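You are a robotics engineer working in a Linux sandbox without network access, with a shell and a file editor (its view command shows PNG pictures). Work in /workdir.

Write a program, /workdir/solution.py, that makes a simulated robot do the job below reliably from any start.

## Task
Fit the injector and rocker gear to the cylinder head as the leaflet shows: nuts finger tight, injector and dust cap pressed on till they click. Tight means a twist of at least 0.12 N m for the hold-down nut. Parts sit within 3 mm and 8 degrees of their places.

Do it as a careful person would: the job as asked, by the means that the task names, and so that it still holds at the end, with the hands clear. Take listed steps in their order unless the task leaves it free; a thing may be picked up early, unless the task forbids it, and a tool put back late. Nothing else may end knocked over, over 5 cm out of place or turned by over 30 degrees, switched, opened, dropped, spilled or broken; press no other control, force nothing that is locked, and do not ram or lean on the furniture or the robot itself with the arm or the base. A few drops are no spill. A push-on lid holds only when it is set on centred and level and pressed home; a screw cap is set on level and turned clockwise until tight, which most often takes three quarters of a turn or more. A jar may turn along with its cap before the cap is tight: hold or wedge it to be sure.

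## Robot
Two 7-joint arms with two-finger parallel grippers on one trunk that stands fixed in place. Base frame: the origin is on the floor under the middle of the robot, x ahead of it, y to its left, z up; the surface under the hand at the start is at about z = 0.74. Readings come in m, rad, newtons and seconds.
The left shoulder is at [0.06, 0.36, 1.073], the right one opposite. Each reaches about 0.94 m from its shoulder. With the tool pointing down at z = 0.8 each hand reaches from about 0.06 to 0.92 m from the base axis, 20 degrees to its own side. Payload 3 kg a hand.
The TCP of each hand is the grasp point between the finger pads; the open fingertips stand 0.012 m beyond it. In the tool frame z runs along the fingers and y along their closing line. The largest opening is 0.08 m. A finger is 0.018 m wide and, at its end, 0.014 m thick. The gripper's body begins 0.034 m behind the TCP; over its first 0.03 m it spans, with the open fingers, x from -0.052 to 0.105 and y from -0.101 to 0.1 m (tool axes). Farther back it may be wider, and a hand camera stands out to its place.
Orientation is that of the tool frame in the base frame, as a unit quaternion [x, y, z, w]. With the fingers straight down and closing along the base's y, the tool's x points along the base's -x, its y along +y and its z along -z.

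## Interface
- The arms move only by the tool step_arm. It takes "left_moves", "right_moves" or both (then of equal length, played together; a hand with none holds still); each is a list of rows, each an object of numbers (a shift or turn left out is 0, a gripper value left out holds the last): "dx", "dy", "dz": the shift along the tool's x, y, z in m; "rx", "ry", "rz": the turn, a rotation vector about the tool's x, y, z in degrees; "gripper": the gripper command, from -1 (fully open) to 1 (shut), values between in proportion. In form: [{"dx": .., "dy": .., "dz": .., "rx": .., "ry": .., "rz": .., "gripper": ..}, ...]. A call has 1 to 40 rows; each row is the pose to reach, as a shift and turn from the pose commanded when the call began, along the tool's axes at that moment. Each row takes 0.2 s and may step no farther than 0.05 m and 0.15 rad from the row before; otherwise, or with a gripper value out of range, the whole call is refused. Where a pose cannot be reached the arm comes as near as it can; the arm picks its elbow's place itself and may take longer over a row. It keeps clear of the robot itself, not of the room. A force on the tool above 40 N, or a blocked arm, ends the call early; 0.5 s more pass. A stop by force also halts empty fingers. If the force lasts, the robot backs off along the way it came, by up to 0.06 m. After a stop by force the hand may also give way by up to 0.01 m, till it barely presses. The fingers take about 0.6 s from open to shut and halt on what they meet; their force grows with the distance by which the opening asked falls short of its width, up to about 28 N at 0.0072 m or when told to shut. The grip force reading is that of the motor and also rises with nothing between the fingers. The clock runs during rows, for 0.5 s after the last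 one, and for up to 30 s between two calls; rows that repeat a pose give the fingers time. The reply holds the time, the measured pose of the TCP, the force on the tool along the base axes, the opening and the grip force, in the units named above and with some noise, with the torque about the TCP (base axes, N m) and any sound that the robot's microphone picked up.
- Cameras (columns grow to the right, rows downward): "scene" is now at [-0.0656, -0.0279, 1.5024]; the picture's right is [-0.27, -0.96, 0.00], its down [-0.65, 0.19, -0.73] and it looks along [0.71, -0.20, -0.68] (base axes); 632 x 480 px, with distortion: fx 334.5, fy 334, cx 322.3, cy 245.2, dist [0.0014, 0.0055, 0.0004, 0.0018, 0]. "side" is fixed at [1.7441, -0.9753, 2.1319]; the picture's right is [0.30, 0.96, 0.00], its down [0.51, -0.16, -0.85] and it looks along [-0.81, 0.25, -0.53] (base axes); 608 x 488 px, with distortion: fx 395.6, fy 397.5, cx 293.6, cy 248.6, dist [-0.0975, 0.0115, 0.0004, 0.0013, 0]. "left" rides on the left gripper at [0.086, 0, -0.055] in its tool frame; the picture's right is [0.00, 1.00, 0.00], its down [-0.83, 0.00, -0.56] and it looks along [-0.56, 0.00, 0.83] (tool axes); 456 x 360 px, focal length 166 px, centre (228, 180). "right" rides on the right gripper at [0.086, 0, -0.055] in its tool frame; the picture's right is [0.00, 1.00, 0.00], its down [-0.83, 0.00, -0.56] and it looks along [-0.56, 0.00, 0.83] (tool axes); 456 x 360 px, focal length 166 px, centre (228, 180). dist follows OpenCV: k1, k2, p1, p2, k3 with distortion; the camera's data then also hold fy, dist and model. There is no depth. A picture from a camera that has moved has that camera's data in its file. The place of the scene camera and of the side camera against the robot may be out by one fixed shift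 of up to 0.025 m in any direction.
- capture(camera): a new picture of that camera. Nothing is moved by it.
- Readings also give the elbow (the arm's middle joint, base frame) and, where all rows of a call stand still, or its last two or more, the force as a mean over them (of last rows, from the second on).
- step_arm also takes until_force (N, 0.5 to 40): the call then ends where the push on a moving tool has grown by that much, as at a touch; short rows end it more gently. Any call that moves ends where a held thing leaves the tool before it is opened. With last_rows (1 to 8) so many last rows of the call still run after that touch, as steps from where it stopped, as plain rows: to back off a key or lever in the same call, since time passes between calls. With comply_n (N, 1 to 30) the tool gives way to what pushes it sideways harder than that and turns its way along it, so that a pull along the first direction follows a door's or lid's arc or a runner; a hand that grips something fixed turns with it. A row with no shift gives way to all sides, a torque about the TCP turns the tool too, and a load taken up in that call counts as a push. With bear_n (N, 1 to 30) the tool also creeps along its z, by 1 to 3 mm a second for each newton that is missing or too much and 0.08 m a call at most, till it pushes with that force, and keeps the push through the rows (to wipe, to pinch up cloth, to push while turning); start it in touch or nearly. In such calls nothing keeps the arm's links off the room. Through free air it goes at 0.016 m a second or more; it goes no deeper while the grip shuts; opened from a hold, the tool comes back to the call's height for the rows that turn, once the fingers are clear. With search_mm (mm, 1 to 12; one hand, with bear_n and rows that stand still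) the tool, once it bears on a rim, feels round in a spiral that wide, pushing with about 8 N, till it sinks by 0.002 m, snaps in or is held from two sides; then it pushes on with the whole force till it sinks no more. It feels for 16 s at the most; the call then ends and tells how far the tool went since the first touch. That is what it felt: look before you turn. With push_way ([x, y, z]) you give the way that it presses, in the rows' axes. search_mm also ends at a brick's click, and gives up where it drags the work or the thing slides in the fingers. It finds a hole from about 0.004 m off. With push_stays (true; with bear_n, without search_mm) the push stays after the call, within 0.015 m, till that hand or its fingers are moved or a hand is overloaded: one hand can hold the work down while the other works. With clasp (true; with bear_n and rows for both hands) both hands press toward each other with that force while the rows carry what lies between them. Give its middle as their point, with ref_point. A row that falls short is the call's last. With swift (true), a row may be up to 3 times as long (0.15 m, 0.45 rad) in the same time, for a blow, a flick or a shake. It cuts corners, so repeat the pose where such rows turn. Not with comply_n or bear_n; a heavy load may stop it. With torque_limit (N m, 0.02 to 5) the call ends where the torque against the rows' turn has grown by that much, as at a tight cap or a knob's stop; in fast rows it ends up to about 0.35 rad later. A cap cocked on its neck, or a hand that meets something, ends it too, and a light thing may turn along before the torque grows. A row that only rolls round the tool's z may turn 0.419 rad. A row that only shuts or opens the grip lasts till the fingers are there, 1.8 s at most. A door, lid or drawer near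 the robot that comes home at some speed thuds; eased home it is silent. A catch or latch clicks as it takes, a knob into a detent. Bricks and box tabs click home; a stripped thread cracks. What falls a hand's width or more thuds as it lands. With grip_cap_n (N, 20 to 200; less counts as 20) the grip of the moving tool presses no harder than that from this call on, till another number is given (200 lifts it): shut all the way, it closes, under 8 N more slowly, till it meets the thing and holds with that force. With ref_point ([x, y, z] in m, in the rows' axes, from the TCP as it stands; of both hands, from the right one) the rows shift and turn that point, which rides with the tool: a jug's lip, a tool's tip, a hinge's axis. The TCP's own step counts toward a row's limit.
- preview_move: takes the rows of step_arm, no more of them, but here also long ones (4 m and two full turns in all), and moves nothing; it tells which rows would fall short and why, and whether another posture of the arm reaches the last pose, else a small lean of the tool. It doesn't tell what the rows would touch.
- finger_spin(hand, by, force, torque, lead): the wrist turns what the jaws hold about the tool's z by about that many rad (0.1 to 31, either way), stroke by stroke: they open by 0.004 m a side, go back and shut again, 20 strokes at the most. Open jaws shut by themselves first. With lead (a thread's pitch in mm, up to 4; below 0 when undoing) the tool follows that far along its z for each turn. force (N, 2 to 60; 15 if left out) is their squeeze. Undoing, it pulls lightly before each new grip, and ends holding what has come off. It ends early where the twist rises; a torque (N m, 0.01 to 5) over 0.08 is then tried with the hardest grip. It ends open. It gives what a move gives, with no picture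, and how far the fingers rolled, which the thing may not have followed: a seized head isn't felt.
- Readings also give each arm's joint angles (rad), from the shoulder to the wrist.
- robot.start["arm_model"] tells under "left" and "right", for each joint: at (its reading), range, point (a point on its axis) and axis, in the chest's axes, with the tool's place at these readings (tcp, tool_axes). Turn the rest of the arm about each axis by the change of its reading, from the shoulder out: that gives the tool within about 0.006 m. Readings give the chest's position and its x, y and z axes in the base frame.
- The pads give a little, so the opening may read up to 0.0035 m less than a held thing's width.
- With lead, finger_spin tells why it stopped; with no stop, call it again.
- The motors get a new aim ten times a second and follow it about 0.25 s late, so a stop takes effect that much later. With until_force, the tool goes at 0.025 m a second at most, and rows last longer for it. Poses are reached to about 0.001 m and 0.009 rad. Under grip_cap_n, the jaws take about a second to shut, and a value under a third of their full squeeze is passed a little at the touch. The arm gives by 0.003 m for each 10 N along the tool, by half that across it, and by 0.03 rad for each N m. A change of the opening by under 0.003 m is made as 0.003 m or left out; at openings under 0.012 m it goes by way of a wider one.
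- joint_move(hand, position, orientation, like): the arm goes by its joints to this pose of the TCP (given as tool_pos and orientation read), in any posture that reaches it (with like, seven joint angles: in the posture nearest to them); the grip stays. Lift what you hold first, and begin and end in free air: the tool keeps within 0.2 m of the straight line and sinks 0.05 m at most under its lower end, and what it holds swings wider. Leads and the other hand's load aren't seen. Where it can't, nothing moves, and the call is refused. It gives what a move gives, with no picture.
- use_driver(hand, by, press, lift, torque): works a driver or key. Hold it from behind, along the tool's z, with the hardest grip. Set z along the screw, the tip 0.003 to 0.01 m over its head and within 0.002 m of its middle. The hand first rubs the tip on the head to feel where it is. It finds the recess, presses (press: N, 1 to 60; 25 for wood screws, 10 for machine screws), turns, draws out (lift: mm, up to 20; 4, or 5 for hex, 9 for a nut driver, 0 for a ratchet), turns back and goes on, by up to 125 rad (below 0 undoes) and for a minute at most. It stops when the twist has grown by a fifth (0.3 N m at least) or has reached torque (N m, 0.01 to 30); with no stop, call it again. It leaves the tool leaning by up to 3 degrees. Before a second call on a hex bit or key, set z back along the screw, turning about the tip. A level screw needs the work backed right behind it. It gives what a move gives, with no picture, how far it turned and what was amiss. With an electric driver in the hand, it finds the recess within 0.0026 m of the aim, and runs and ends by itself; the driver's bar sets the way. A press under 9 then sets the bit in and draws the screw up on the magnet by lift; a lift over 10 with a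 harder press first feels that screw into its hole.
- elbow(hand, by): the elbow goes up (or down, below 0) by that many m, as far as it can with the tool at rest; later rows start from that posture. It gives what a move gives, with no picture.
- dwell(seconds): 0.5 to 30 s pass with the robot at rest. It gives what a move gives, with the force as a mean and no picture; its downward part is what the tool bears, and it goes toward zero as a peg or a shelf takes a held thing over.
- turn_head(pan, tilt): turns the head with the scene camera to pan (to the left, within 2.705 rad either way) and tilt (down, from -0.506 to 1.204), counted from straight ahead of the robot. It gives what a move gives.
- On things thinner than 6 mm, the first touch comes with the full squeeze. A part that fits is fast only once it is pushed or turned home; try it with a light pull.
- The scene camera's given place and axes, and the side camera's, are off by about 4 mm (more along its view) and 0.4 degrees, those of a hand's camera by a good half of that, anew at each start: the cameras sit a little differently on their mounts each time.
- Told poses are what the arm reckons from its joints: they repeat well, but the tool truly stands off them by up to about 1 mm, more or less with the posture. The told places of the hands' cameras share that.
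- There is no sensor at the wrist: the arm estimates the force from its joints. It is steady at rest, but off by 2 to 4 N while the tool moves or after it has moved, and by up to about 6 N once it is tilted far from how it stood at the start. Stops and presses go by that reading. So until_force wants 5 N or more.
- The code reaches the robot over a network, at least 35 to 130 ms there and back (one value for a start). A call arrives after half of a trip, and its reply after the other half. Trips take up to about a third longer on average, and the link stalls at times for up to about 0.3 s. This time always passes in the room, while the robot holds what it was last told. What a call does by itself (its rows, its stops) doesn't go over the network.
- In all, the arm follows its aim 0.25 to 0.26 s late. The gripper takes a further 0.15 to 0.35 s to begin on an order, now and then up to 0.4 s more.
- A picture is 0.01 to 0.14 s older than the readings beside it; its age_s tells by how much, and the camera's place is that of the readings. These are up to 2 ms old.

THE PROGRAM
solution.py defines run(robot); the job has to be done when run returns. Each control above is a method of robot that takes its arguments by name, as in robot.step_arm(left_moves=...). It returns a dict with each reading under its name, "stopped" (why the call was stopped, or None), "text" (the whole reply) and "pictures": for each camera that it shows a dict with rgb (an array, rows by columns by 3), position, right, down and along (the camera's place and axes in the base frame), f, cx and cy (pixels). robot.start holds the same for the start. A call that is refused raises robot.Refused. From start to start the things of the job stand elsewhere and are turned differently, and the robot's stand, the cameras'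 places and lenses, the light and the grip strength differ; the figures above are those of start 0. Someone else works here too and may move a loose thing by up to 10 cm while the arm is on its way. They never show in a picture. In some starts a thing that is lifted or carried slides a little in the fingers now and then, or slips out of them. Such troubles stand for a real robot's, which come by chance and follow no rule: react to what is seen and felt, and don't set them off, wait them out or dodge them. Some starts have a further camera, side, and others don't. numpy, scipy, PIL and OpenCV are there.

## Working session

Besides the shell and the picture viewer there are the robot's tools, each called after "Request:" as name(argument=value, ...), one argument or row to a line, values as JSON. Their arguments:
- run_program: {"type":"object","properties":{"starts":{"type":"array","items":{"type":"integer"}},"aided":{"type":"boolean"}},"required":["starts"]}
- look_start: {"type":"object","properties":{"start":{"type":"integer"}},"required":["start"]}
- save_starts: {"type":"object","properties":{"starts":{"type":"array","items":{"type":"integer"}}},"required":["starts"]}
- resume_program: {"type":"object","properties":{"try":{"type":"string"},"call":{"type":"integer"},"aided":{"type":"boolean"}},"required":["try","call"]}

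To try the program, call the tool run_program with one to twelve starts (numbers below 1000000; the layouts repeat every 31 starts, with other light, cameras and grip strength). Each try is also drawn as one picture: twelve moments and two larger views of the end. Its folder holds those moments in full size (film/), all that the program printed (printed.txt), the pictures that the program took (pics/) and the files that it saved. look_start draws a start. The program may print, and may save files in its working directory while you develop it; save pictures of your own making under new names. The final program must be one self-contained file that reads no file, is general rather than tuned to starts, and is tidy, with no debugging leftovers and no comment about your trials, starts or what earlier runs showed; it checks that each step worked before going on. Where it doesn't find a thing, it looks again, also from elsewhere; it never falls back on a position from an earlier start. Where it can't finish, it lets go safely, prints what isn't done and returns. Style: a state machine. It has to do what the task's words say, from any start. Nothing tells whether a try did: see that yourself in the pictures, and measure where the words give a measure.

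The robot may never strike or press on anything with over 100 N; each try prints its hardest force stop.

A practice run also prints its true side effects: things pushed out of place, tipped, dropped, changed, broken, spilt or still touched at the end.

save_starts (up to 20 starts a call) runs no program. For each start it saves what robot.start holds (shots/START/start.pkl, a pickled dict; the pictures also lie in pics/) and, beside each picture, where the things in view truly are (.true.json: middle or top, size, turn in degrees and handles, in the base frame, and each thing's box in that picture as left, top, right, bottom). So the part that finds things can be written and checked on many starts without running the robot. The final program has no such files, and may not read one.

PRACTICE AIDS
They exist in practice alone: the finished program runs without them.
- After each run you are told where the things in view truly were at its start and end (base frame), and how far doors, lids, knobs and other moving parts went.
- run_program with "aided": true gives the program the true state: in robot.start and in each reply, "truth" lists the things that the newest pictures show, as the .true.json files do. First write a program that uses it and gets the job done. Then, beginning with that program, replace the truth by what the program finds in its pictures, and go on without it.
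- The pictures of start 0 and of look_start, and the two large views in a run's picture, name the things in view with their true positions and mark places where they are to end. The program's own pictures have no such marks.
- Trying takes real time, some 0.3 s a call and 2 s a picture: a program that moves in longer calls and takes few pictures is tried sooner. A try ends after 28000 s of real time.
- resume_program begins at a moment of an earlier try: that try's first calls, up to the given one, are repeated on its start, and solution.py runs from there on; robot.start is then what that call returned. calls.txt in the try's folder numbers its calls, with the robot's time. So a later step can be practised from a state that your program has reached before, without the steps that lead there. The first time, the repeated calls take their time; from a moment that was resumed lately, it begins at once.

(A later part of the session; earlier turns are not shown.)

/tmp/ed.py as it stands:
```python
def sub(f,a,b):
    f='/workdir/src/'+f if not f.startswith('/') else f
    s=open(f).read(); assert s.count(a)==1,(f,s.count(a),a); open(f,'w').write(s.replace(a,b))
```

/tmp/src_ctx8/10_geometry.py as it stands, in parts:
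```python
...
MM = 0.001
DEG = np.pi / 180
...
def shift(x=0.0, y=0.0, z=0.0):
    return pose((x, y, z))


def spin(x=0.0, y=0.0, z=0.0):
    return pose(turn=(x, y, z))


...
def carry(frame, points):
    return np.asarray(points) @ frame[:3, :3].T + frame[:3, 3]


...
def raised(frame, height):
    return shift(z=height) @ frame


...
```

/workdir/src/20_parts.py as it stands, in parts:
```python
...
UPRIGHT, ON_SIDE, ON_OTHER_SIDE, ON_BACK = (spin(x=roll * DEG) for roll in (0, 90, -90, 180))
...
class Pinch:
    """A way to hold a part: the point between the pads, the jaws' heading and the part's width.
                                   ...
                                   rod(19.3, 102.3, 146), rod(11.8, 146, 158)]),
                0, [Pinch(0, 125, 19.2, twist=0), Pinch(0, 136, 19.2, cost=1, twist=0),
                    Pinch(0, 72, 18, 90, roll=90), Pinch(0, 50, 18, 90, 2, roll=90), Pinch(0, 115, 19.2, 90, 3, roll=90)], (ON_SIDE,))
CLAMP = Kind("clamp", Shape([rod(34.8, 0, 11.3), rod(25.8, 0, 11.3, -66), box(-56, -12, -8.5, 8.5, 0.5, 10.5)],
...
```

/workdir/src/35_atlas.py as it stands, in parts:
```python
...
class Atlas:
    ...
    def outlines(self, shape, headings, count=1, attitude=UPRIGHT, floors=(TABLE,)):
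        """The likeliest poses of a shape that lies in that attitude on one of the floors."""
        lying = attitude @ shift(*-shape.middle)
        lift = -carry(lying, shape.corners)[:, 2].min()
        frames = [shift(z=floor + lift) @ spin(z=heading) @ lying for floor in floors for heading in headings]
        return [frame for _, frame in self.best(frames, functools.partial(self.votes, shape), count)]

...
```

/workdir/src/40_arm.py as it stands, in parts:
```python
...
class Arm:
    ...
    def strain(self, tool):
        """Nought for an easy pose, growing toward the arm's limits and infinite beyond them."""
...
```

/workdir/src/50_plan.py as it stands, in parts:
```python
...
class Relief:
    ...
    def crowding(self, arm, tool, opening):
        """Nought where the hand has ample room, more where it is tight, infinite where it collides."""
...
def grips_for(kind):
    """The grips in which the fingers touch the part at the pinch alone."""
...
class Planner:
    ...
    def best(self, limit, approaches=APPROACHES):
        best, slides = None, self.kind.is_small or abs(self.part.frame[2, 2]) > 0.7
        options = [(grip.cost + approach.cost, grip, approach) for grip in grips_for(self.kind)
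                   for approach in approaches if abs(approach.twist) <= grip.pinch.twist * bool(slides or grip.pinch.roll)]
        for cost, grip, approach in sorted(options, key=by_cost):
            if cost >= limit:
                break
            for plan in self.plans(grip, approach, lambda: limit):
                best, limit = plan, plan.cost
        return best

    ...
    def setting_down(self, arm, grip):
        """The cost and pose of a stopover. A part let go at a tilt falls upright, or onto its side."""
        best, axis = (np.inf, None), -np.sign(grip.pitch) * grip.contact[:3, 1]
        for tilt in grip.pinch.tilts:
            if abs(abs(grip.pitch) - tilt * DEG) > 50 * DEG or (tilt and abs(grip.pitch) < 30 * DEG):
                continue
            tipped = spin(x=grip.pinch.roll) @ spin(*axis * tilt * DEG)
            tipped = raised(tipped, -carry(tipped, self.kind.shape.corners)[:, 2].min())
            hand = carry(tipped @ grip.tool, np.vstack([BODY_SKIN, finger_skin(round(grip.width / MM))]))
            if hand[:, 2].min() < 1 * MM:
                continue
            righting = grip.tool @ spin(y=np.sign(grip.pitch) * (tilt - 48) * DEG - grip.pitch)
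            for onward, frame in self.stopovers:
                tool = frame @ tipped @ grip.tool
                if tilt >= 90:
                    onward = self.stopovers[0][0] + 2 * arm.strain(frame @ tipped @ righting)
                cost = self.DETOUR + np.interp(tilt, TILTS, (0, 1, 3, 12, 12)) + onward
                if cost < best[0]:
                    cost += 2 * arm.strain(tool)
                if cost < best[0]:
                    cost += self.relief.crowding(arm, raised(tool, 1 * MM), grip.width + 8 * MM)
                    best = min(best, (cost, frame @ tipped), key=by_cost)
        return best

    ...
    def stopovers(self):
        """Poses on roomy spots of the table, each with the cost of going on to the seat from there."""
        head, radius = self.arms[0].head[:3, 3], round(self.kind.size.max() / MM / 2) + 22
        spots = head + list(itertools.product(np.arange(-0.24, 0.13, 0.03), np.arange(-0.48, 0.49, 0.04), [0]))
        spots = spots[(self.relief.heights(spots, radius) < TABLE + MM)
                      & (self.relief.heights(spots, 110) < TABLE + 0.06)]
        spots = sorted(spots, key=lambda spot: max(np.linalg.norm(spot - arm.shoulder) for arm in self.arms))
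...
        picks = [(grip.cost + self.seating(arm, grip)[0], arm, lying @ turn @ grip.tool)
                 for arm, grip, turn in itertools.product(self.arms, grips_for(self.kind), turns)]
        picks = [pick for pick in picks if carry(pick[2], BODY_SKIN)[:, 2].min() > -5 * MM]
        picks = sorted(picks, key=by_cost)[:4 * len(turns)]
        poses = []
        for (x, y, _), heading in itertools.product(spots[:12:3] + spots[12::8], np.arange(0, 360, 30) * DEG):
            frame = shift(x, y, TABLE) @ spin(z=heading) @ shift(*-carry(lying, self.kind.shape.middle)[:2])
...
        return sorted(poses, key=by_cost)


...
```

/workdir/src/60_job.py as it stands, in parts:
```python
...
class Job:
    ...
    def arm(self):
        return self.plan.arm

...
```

```bash
cd /workdir && python3 - <<'E'
exec(open('/tmp/ed.py').read())
sub('20_parts.py',"""                0, [Pinch(0, 125, 19.2, twist=0), Pinch(0, 136, 19.2, cost=1, twist=0),
                    Pinch(0, 72, 18, 90, roll=90), Pinch(0, 50, 18, 90, 2, roll=90), Pinch(0, 115, 19.2, 90, 3, roll=90)], (ON_SIDE,))""",
"""                0, [Pinch(0, 125, 19.2, twist=0), Pinch(0, 136, 19.2, cost=1, twist=0)]
                + [Pinch(0, z, 18.5, 90, abs(z - 72) / 12, roll=90) for z in (72, 50, 115)], (ON_SIDE,))""")
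sub('50_plan.py',"""        options = [(grip.cost + approach.cost, grip, approach) for grip in grips_for(self.kind)
                   for approach in approaches if abs(approach.twist) <= grip.pinch.twist * bool(slides or grip.pinch.roll)]
""","""        options = [(grip.cost + approach.cost, grip, approach)
                   for grip, approach in itertools.product(grips_for(self.kind), approaches)
                   if abs(approach.twist) <= (grip.pinch.twist if slides or grip.pinch.roll else 0)]
""")
sub('50_plan.py',"""        lying, turns = self.kind.attitudes[0], self.kind.turns[::len(self.kind.turns) // 4 or 1]
""","""        lying = grounded(self.kind.shape, self.kind.attitudes[0])
        turns = self.kind.turns[::len(self.kind.turns) // 4 or 1]
""")
sub('50_plan.py',"[:, 2].min() > -5 * MM]","[:, 2].min() > 2.5 * MM]")
sub('50_plan.py',"""            poses.append((min(cost + 2 * arm.strain(frame @ tool) for cost, arm, tool in picks), frame))
""","""            cost, arm, tool = min(((cost + 2 * arm.strain(frame @ tool), arm, tool) for cost, arm, tool in picks),
                                  key=by_cost)
            poses.append((cost + min(self.relief.crowding(arm, frame @ tool, 0.03), 6), frame))
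""")
sub('50_plan.py',"""            tipped = spin(x=grip.pinch.roll) @ spin(*axis * tilt * DEG)
            tipped = raised(tipped, -carry(tipped, self.kind.shape.corners)[:, 2].min())
""","""            tipped = grounded(self.kind.shape, spin(x=grip.pinch.roll) @ spin(*axis * tilt * DEG))
""")
sub('35_atlas.py',"""        lying = attitude @ shift(*-shape.middle)
        lift = -carry(lying, shape.corners)[:, 2].min()
        frames = [shift(z=floor + lift) @ spin""","""        lying = grounded(shape, attitude @ shift(*-shape.middle))
        frames = [shift(z=floor) @ spin""")
s=open('src/10_geometry.py').read().rstrip('\n')+'''


def grounded(shape, frame):
    """The pose, raised or lowered until the shape's lowest corner is at height nought."""
    return raised(frame, -carry(frame, shape.corners)[:, 2].min())
'''
open('src/10_geometry.py','w').write(s)
E
./build.sh dev/wrap.py; awk 'length>120' src/*.py; (timeout 560 python3 dev/t_plan.py 2 14 22 0 > /tmp/a.txt 2>&1 &  timeout 560 python3 dev/t_fall.py 6 1 0 > /tmp/b.txt 2>&1; wait); cat /tmp/a.txt /tmp/b.txt
```

```text
2188 solution.py
2 l1 r1 l1 r2p-4x-10 --right bridge[ 0.22 -0.11] r1p-4 r1p-4 r2x-25 l8p-4>r1 l10d1~17>r0 l1 (64s)
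14 r0 r2 r0 r2p-4x-20 r14p-24h90d1O>r1p4x20 r1 r5x-25~10 r11p-4x25O>r0 r0 --right rocker nut[0.21 0.06] l27p-103d-1>(108)r13p66>(32)r0 (97s)
22 l0 l2p-4d1 l1 r2p-4x-20 r14p-24h90d1O>r1p4x20 r1 r1 r1 l6p-12>r0 --right rocker nut[0.17 0.01] l1 (57s)
0 r1 r1 r1 r1p-4x-20 r15p-24h90d1O>r1p4x20 r1 r12x25~20>r0 r0 r4~14 l5>r0 r1 (47s)
14 injector 90 rel [ 18.38 177.5 ] d=102 r60 p-4 r90 x0 >(90) r19 p-45 r0 x0 7s
15 injector 90 rel [ 84.9  175.94] d=100 l58 p-4 r90 x0 >(90) r19 p-45 r0 x0 7s
14 injector 90 rel [ 63.15 180.66] d=105 r57 p4 r90 x0 >(90) r19 p-45 r0 x0 6s
28 injector 90 rel [100.51 227.14] d=151 l59 p12 r90 x0 >(90) l19 p-45 r0 x0 7s
29 injector 90 rel [ 81.06 191.93] d=116 l60 p0 r90 x0 >(90) l19 p-45 r0 x0 8s
7 injector 90 rel [ 60.26 154.52] d=79 l59 p-12 r90 x0 >(90) l20 p-45 r0 x0 7s
```

```bash
cd /workdir; ls; wc -l src/*.py; ls dev; cat build.sh; ls runs | tail -15
```

```text
build.sh
dev
pics
runs
shots
solution.py
src
start0
view
    10 src/00_head.py
   263 src/10_geometry.py
   176 src/20_parts.py
   213 src/30_vision.py
   108 src/35_atlas.py
   155 src/37_locate.py
   236 src/40_arm.py
   278 src/50_plan.py
    94 src/55_bench.py
    83 src/57_rake.py
   473 src/60_job.py
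  2089 total
aid1.py
closeups.py
collect.py
core0.py
data.py
hand_map.py
head0.pkl
layouts.pkl
lg.sh
lib.py
loc_big0.pkl
loc_big16.pkl
loc_nut.pkl
loc_small0.pkl
loc_small1.pkl
m_all.py
m_head.py
m_head2.py
m_parts.py
measure.py
mk_layouts.py
ortho.py
probe.py
recal.py
sep.py
show.py
show_fit.py
small.pkl
small.py
stats.py
t_a.py
t_atlas.py
t_b.py
t_bend.py
t_c.py
t_d.py
t_det.py
t_det2.py
t_fa.py
t_fall.py
t_fb.py
t_fg.py
t_fit.py
t_fix.py
t_iso.py
t_lead.py
t_leaf.py
t_loc.py
t_loc3.py
t_map.py
t_nut0.py
t_nut1.py
t_nut2.py
t_nut3.py
t_plan.py
t_r2.py
t_rake.py
t_rec.py
t_strand.py
t_swivel.py
t_top.py
t_tube.py
t_why.py
t_why2.py
t_yel.py
tri.py
truth_all.py
truthpose.py
wrap.py
#!/bin/bash
# usage: build.sh [dev files...]  -> solution.py
cd /workdir; cat src/*.py "$@" > solution.py; python3 -c "import ast;ast.parse(open('solution.py').read())" && wc -l solution.py
023_start133
023_start135
023_start138
023_start150
023_start151
024_start155
024_start159
024_start161
024_start162
024_start163
024_start164
024_start166
024_start169
024_start181
024_start182
```

```bash
cd /workdir; cat src/00_head.py src/10_geometry.py src/20_parts.py
```

```text
"""Fits the injector and the rocker gear to the cylinder head, in the order of the leaflet."""
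import copy
import functools
import itertools

import cv2
import numpy as np
from scipy.optimize import linprog
from scipy.spatial.transform import Rotation


# ---------------------------------------------------------------- rigid motions

MM = 0.001
DEG = np.pi / 180
UP = np.array([0.0, 0.0, 1.0])


def pose(position=(0, 0, 0), turn=(0, 0, 0)):
    """A 4 x 4 pose from a position and a rotation vector or matrix."""
    result = np.eye(4)
    result[:3, :3] = turn if np.ndim(turn) == 2 else cv2.Rodrigues(np.array(turn, float))[0]
    result[:3, 3] = position
    return result


def shift(x=0.0, y=0.0, z=0.0):
    return pose((x, y, z))


def spin(x=0.0, y=0.0, z=0.0):
    return pose(turn=(x, y, z))


def inverse(frame):
    return pose(-frame[:3, :3].T @ frame[:3, 3], frame[:3, :3].T)


def carry(frame, points):
    return np.asarray(points) @ frame[:3, :3].T + frame[:3, 3]


def turn_of(frame):
    return Rotation.from_matrix(frame[:3, :3]).as_rotvec()


def yaw_of(frame):
    return np.arctan2(frame[1, 0] - frame[0, 1], frame[0, 0] + frame[1, 1])


def lean_of(frame):
    return np.arccos(np.clip(frame[2, 2], -1, 1))


def nudged(frame, step):
    """The frame shifted by step[:3] and turned about its own origin by step[3:], in outer axes."""
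    return pose(frame[:3, 3] + step[:3], spin(*step[3:6])[:3, :3] @ frame[:3, :3])


def swing(start, end):
    """The shortest rotation vector that takes one unit vector to another."""
    axis = np.cross(start, end)
    size = np.linalg.norm(axis)
    if size < 1e-9:
        return np.zeros(3) if np.dot(start, end) > 0 else np.array([np.pi, 0, 0])
    return axis / size * np.arctan2(size, np.dot(start, end))


def wrap(angle, period=2 * np.pi):
    return (angle + period / 2) % period - period / 2


def unit(vectors):
    return vectors / np.maximum(np.linalg.norm(vectors, axis=-1, keepdims=True), 1e-12)


def raised(frame, height):
    return shift(z=height) @ frame


def withdrawn(tool, distance):
    """The tool drawn back as steeply as what lies between its fingers allows."""
    return shift(*distance * unit(UP - tool[:3, 1] * tool[2, 1])) @ tool


def gap(first, second):
    """The distance between the origins of two poses."""
    return np.linalg.norm(first[:3, 3] - second[:3, 3])


def angle_between(first, second):
    return np.linalg.norm(turn_of(inverse(first) @ second))


def is_near(first, second, distance, angle):
    return gap(first, second) < distance and angle_between(first, second) < angle


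def by_cost(option):
    return option[0]


# ---------------------------------------------------------------- shapes

ALONG_Y = spin(x=np.pi / 2)
ALONG_X = pose(turn=np.array([[0.0, 0, 1], [1, 0, 0], [0, 1, 0]]))


def circle(radius, x=0.0, y=0.0, corners=32):
    angles = np.arange(corners) * 2 * np.pi / corners
    return np.c_[x + radius * np.cos(angles), y + radius * np.sin(angles)]


def oblong(x0, x1, y0, y1, radius=0.0):
    if not radius:
        return np.array([(x0, y0), (x1, y0), (x1, y1), (x0, y1)], float)
    centres = [(x1 - radius, y1 - radius), (x0 + radius, y1 - radius),
               (x0 + radius, y0 + radius), (x1 - radius, y0 + radius)]
    angles = np.linspace(0, np.pi / 2, 6)
    return np.array([(x + radius * np.cos(a + k * np.pi / 2), y + radius * np.sin(a + k * np.pi / 2))
                     for k, (x, y) in enumerate(centres) for a in angles])


class Solid:
    """A convex prism, given in millimetres by its anticlockwise outline and two heights."""

    def __init__(self, outline, z0, z1, place=np.eye(4)):
        outline = np.asarray(outline, float)
        count = len(outline)
        sides = unit(np.roll(outline, -1, 0) - outline)
        self.low = carry(place, np.c_[outline, np.full(count, z0)]) * MM
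        self.high = carry(place, np.c_[outline, np.full(count, z1)]) * MM
        self.axis = place[:3, 2]
        self.sides = np.c_[sides[:, 1], -sides[:, 0], np.zeros(count)] @ place[:3, :3].T
        self.normals = np.vstack([self.sides, self.axis, -self.axis])
        self.offsets = (self.normals * np.vstack([self.low, self.high[:1], self.low[:1]])).sum(1)
        self.corners = np.vstack([self.low, self.high])
        self.centre = self.corners.mean(0)
        self.radius = np.linalg.norm(self.corners - self.centre, axis=1).max()

    def distance(self, points):
        """A lower bound of the distance to the solid; below zero inside it."""
        return (points @ self.normals.T - self.offsets).max(1)

    def hides(self, eye, points, skin):
        """Which points lie behind the solid, grown by skin, as seen from the eye."""
        rays = points - eye
        hidden = np.zeros(len(points), bool)
        off_axis = np.linalg.norm(np.cross(unit(rays), self.centre - eye), axis=1)
        near = np.flatnonzero(off_axis < self.radius + 2 * abs(skin))
        if len(near):
            rate = rays[near] @ self.normals.T
            rate[np.abs(rate) < 1e-12] = 1e-12
            crossing = (self.offsets + skin - self.normals @ eye) / rate
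            enter = np.where(rate < 0, crossing, 0).max(1)
            leave = np.where(rate > 0, crossing, 1).min(1)
            hidden[near] = np.maximum(enter, 0) < np.minimum(leave, 1)
        return hidden

    def top(self, places):
        """The height of the upper surface over each of the places (x, y)."""
        upward = self.normals[:, 2] > 0.02
        normals = self.normals[upward]
        heights = (self.offsets[upward] - places @ normals[:, :2].T) / normals[:, 2]
        return np.clip(heights.min(-1), self.corners[:, 2].min(), self.corners[:, 2].max())

    def moved(self, frame):
        twin = copy.copy(self)
        twin.corners, twin.normals = carry(frame, self.corners), self.normals @ frame[:3, :3].T
        twin.offsets = self.offsets + twin.normals @ frame[:3, 3]
        return twin

    def skin(self, spacing):
        """Points all over the surface."""
        def steps(length):
            return np.linspace(0, 1, int(np.linalg.norm(length, axis=-1).max() / spacing) + 2)[:, None]
        ring = np.vstack([a + steps(b - a)[:-1] * (b - a) for a, b in zip(self.low, np.roll(self.low, -1, 0))])
        rise, spokes = self.high[0] - self.low[0], ring - self.low.mean(0)
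        walls = (ring + steps(rise)[:, None] * rise).reshape(-1, 3)
        floor = (ring - steps(spokes)[1:, None] * spokes).reshape(-1, 3)
        points = np.vstack([walls, floor, floor + rise])
        return points[np.unique(np.round(points / spacing * 1.5), axis=0, return_index=True)[1]]

    def edges(self):
        """Each edge as its two ends and the normals of the two faces that meet there."""
        count = len(self.low)
        for k in range(count):
            after = (k + 1) % count
            yield self.low[k], self.low[after], self.sides[k], -self.axis
            yield self.high[k], self.high[after], self.sides[k], self.axis
            yield self.low[k], self.high[k], self.sides[k - 1], self.sides[k]


def box(x0, x1, y0, y1, z0, z1, radius=0.0):
    return Solid(oblong(x0, x1, y0, y1, radius), z0, z1)


def rod(diameter, z0, z1, x=0.0, y=0.0, place=np.eye(4), corners=32):
    return Solid(circle(diameter / 2, x, y, corners), z0, z1, place)


def rim(diameter, z, x=0.0, y=0.0, facing=1.0):
    """The edges of a round hole in a level face."""
    ring = np.c_[circle(diameter / 2, x, y, 24), np.full(24, z)] * MM
    return [(ring[k - 1], ring[k], facing * UP, facing * UP) for k in range(24)]


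class Shape:
    """A rigid body: its solids, and points strewn along the edges that a camera can see.

    Hulls are solids whose edges do not show, and guards are room that the hands keep out of."""

    def __init__(self, solids, rims=(), hulls=(), spacing=1.5 * MM, guards=()):
        self.solids, self.guards = list(solids) + list(hulls), list(guards)
        self.holes = [np.array([edge[0] for edge in edges]) for edges in rims]
        edges = [edge for solid in solids for edge in solid.edges()] + [e for r in rims for e in r]
        start, end, first, second = (np.array(column) for column in zip(*edges))
        lengths = np.linalg.norm(end - start, axis=1)
        counts = self.share_out(lengths, spacing)
        which = np.repeat(np.arange(len(edges)), counts)
        along = np.concatenate([(np.arange(n) + 0.5) / n for n in counts])
        points = start[which] + (end - start)[which] * along[:, None]
        first, second = first[which], second[which]
        keep = self.exposed(points, first, second)
        self.points, self.first, self.second = points[keep], first[keep], second[keep]
        self.tangents = unit(end - start)[which][keep]
        self.lengths = (lengths / counts)[which][keep]
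        bend = (self.first * self.second).sum(1)
        self.sharp = (bend < 0.9) | (bend > 1 - 1e-9)
        self.corners = np.vstack([solid.corners for solid in solids])
        self.middle = (self.corners.min(0) + self.corners.max(0)) / 2

    @staticmethod
    def share_out(lengths, spacing):
        return np.maximum(np.round(lengths / spacing), 1).astype(int)

    def exposed(self, points, first, second):
        """Drops points that are buried in a solid or lie where two faces run on flush."""
        def inside(direction):
            return self.distance(points + 0.2 * MM * direction) < -0.02 * MM
        crease = np.abs((first * second).sum(1)) < 0.9
        one, other, both = inside(first - second), inside(second - first), inside(first + second)
        return ~np.where(crease, (one & other) | ((one | other) & ~both), both)

    def skin(self, spacing):
        """Points all over the surface, but for the mouths of the holes."""
        points = np.vstack([solid.skin(spacing) for solid in self.solids])
        for ring in self.holes:
            points = points[np.linalg.norm(points - ring.mean(0), axis=1) > np.ptp(ring[:, 0]) / 2 + 0.5 * MM]
        return points

    def distance(self, points):
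        return np.min([solid.distance(points) for solid in self.solids], axis=0)

    def hides(self, eye, points, skin):
        hidden = np.zeros(len(points), bool)
        for solid in self.solids:
            hidden[~hidden] = solid.hides(eye, points[~hidden], skin)
        return hidden

    def seen_from(self, eye):
        """The indices of the edge points that show, and which of them are on an outline."""
        to_eye = unit(eye - self.points)
        one, other = (to_eye * self.first).sum(1), (to_eye * self.second).sum(1)
        outline = one * other < 0
        shown = np.flatnonzero(outline | (self.sharp & (one > 0.05) & (other > 0.05)))
        shown = shown[~self.hides(eye, self.points[shown], -0.25 * MM)]
        return shown, outline[shown]


def grounded(shape, frame):
    """The pose, raised or lowered until the shape's lowest corner is at height nought."""
    return raised(frame, -carry(frame, shape.corners)[:, 2].min())


# ---------------------------------------------------------------- the work

TABLE = 0.74
BOARD = 8 * MM
DOWN = spin(y=np.pi)
UPRIGHT, ON_SIDE, ON_OTHER_SIDE, ON_BACK = (spin(x=roll * DEG) for roll in (0, 90, -90, 180))
ON_END = spin(y=90 * DEG)
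TILTS = (0, 20, 32, 90, 108)
VALVES = ((14, 34), (-38, 34), (38, -34), (-14, -34))


def head_shape():
    """The cylinder head; its origin is on the table under the injector bore."""
    solids = [box(-90, 110, -76, 76, 94, 104.2, 17.8), box(-92, 112, -108, 108, 0, 8.5),
              rod(32, 102, 124), box(60, 93, -54, 54, 102, 121),
              rod(24.3, 102, 142.3, -66), rod(9.5, 142.3, 169, -66)]
    hulls = [box(-89, 109, -75, 75, 8, 94, 18)]
    for y in (34, -34):
        solids.append(rod(8.9, 121, 200, 76, y))
    for x, y in VALVES:
        solids += [rod(28.5, 144.7, 147.7, x, y), rod(7.2, 147.7, 157.5, x, y)]
        hulls.append(rod(28, 102, 144.7, x, y, corners=12))
    rims = [rim(18.6, 124), rim(14.5, 104.2, -70, 56), rim(14.5, 104.2, -70, -56)]
    guards = [box(-90, 110, -76, 76, 0, 104), box(-25, 70, -82, 82, 0, 80),
              box(-64, -36, -104, 104, 0, 32), box(56, 84, -104, 104, 0, 32)]
    return Shape(solids, rims, hulls, 2.5 * MM, guards)


def rocker_shape(length):
    arm = [(-length - 7, 17.1), (-10, 10.7), (-10, 22), (-length - 1, 23.4), (-length - 7, 21.7)]
    tail = [(10, 10.7), (42, 14.8), (42, 20.6), (10, 22)]
    return Shape([box(-11.6, 11.6, -14, 14, 0, 23, 2), rod(17, -16.2, 16.2, 0, 12.4, ALONG_Y),
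                  Solid(arm, -7.5, 7.5, ALONG_Y), Solid(tail, -7.5, 7.5, ALONG_Y),
                  rod(8, 6, 30, 35), rod(12.6, 20.6, 26.4, 35), rod(12, 7.5, 11.5, -length)],
                 [rim(10.6, 23), rim(10.6, 0, facing=-1)], [rod(7, 11.5, 18, -length, corners=8)])


def board_shape(half_x, half_y, *solids):
    return Shape([box(-half_x, half_x, -half_y, half_y, 0, 8), *solids], spacing=4 * MM)


def marks_of(board):
    """The label and the rim of a board, which look much like the edges of a part."""
    x, y, _ = board.corners.max(0) / MM
    return Shape([box(-x, 14 - x, -31, 31, 7, 8), box(-x, 1 - x, -y, y, 0, 8), box(x - 1, x, -y, y, 0, 8),
                  box(-x, x, -y, 1 - y, 0, 8), box(-x, x, y - 1, y, 0, 8)], spacing=0.1)


def table_edges():
    """Short strips along the edges of the table, in the head's frame."""
    return ([box(x - 8, x + 8, y, y + 100, -5, 0) for x in (-390, 428) for y in range(-600, 600, 100)]
            + [box(x, x + 100, y - 11, y + 11, -5, 0) for x in range(-390, 400, 100) for y in (-610, 610)])


class Pinch:
    """A way to hold a part: the point between the pads, the jaws' heading and the part's width.

    A pinch that is not firm serves only to move the part to a better place. One with a roll takes a part that
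    has fallen over by so much. The part may be let go at any of the tilts about the jaws, which turns it over.
    Twist is the angle from which the shutting jaws still draw the part square."""

    def __init__(self, x, z, width, heading=0.0, cost=0.0, y=0.0, twist=60, firm=True, tilts=(0,), roll=0):
        self.frame = shift(x * MM, y * MM, z * MM) @ spin(x=-roll * DEG) @ spin(z=heading * DEG)
        self.width, self.twist, self.roll = width * MM, twist * DEG, roll * DEG
        self.firm, self.tilts, self.tips = firm and not roll, tilts, any(tilts)
        self.cost = cost + 32 * (bool(roll) and not self.tips)


def rocker_pinches(*along_arm):
    return ([Pinch(0, 10, 32.4, twist=0)] + [Pinch(x, 15, 15, cost=0.5 + abs(x) / 25) for x in (25, *along_arm)]
            + [Pinch(0, 10, 35, heading, 3, twist=0, firm=False) for heading in (42, -42)]
            + [Pinch(0, 12, 23.2, 90, 3, y, twist=0, firm=False, tilts=TILTS) for y in (12.8, -12.8)]
            + [Pinch(0, 11.5, 23, y=roll / 15, twist=30, roll=roll) for roll in (90, -90)]
            + [Pinch(x, 16, 15, roll=180) for x in (25, -25)])


class Kind:
    """A sort of part. It looks the same after a turn by period; a period of 0 means round.

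    The first of its attitudes is the one in which it is taken from the table, the others are those after a fall."""

    def __init__(self, name, shape, period, pinches, attitudes=(UPRIGHT, ON_SIDE, ON_OTHER_SIDE, ON_BACK)):
        self.name, self.shape, self.period, self.pinches, self.attitudes = name, shape, period, pinches, attitudes
        self.turns = np.array([spin(z=turn) for turn in np.arange(0, 2 * np.pi - 1e-6, period or 15 * DEG)])
        self.skin = shape.skin(4 * MM)
        self.centre = np.average([solid.centre for solid in shape.solids], 0,
                                 [np.ptp(solid.corners, axis=0).prod() for solid in shape.solids])
        self.size = np.ptp(shape.corners, axis=0)
        self.is_small = self.size.max() < 0.03
        self.reaches = (3, 2) if self.is_small else (6, 4, 3, 2)

    def headings(self, attitude, step):
        return np.arange(0, self.period if attitude is UPRIGHT else 2 * np.pi, step)


class Part:
    """A loose part and where it was last seen."""

    def __init__(self, kind, frame):
        self.kind, self.frame = kind, frame

    @property
    def middle(self):
        return carry(self.frame, self.kind.shape.middle)


HEAD = head_shape()
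TUBE = Shape([rod(27, 8, 96)])
INJECTOR_BOARD = board_shape(95, 100)
ROCKER_BOARD = board_shape(100, 115, box(-49, -35, 64, 80, 8, 15.5), box(-25, -11, 0, 16, 8, 15.5),
                           rod(8, 8, 18, 45, 72), rod(8, 8, 18, 45, 8))
BOARDS = (INJECTOR_BOARD, ROCKER_BOARD)
MARKS = {HEAD: Shape(table_edges(), hulls=HEAD.solids, spacing=0.1), **{board: marks_of(board) for board in BOARDS}}
LEAFLET = Shape([Solid([(0, 0), (193, 0), (152, 265), (149, 265)], -210, 210, ALONG_Y)], spacing=6 * MM)
INJECTOR = Kind("injector", Shape([rod(7, 0, 15), rod(18, 15, 84.9), rod(26, 84.9, 102.3),
                                   rod(19.3, 102.3, 146), rod(11.8, 146, 158)]),
                0, [Pinch(0, 125, 19.2, twist=0), Pinch(0, 136, 19.2, cost=1, twist=0)]
                + [Pinch(0, z, 18.5, 90, abs(z - 72) / 12, roll=90) for z in (72, 50, 115)], (ON_SIDE,))
CLAMP = Kind("clamp", Shape([rod(34.8, 0, 11.3), rod(25.8, 0, 11.3, -66), box(-56, -12, -8.5, 8.5, 0.5, 10.5)],
                            [rim(d, z, x, facing=side) for d, x in ((21, 0), (11, -66))
                             for z, side in ((11.3, 1), (0, -1))]),
             2 * np.pi, [Pinch(-35, 7, 17)]
             + [Pinch(x, 7, width, heading, 2, twist=0)
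                for x, width in ((0, 34.8), (-66, 25.8)) for heading in range(0, 180, 30)], (UPRIGHT,))
NUT = Kind("nut", Shape([rod(19.4, 0, 2.7), rod(17.3, 2.7, 12.6, corners=6)],
                        [rim(10.2, 12.6), rim(10.2, 0, facing=-1)], spacing=MM),
           np.pi / 3, [Pinch(0, 7.5, 15, twist=30, tilts=TILTS),
                       Pinch(0, 4, 19.4, cost=2, twist=30, firm=False, tilts=TILTS), Pinch(0, 3, 19.4, roll=180)])
BRIDGE = Kind("bridge", Shape([box(-34, 34, -7.5, 7.5, 0, 11.2, 5.5), rod(14, 11.2, 14.2)],
                              [rim(8.5, 0, x, facing=-1) for x in (26, -26)]),
              np.pi, [Pinch(x, 7, 15, cost=abs(x) / 25) for x in (0, 10, -10, 20, -20)]
              + [Pinch(0, 7, 68, 90, 3, twist=0, tilts=TILTS)]
              + [Pinch(x, 5.6, width, roll=roll) for x in (18, -18) for width, roll in ((11.2, 90), (15, 180))],
              (UPRIGHT, ON_SIDE, ON_BACK))
PEDESTAL = Kind("pedestal", Shape([box(-51.3, 51.3, -16.1, 16.1, 0, 38.5), box(-50.2, 50.2, 14.3, 16.5, 38.5, 42.9),
                                   box(-50.2, 50.2, -16.5, -14.3, 38.5, 42.9)],
                                  [rim(10.9, z, x, facing=side) for x in (33.8, -33.8)
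                                   for z, side in ((38.5, 1), (0, -1))]),
                np.pi, [Pinch(x, 34, 33, cost=abs(x) / 8) for x in (0, 10, -10, 18, -18)]
                + [Pinch(x, z, width, 0, 2 + abs(x) / 10, y, twist=30, firm=False, tilts=tilts, roll=roll)
                   for x in (20, -20, 34, -34)
                   for y, z, width, tilts, roll in ((0, 24, 33, (0, 20, 90), 0), (6, 21.4, 42.9, (90,), 90))]
                + [Pinch(0, 21.4, 42.9, y=9, roll=90), Pinch(0, 8, 33, roll=180)], (UPRIGHT, ON_SIDE, ON_BACK, ON_END))
LONG_ROCKER = Kind("long rocker", rocker_shape(88), 2 * np.pi, rocker_pinches(-25, -50, -75))
SHORT_ROCKER = Kind("short rocker", rocker_shape(64), 2 * np.pi, rocker_pinches(-25, -50))
CAP = Kind("dust cap", Shape([rod(17.5, 0, 14.5)], [rim(12, 0, facing=-1)], spacing=MM),
           0, [Pinch(0, 7.5, 17.5, twist=0, tilts=TILTS), Pinch(0, 7, 17.5, twist=0, roll=180)])


class Step:
    """One picture of the leaflet: a part, its seat on the head and how it is made fast.

    The part meets its counterpart at entry above the seat, and the hand lowers it freely to rest above it.
    The hand may be pitched against the part by so many degrees."""

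    def __init__(self, name, kind, seat, entry, rest=0.0, finish=None, heading=0.0, pitch=25):
        self.name, self.kind, self.finish, self.pitch = name, kind, finish, pitch * DEG
        self.seat = shift(*np.array(seat) * MM) @ spin(z=heading)
        self.entry, self.rest = entry * MM, rest * MM


STEPS = (
    Step("injector", INJECTOR, (0, 0, 40), 84, 2, "press", pitch=50),
    Step("clamp", CLAMP, (0, 0, 142), 56, 4),
    Step("clamp nut", NUT, (-66, 0, 154), 15, 8.5, "tighten", pitch=5),
    Step("left bridge", BRIDGE, (-12, 34, 153), 5),
    Step("right bridge", BRIDGE, (12, -34, 153), 5),
    Step("pedestal", PEDESTAL, (76, 0, 121.5), 79, 6, heading=np.pi / 2),
    Step("long rocker", LONG_ROCKER, (76, 34, 160.5), 40),
    Step("short rocker", SHORT_ROCKER, (76, -34, 160.5), 40),
    Step("left rocker nut", NUT, (76, 34, 184), 16, 8.5, "tighten", pitch=5),
    Step("right rocker nut", NUT, (76, -34, 184), 16, 8.5, "tighten", pitch=5),
    Step("dust cap", CAP, (0, 0, 186), 12, 2, "press"),
)
```

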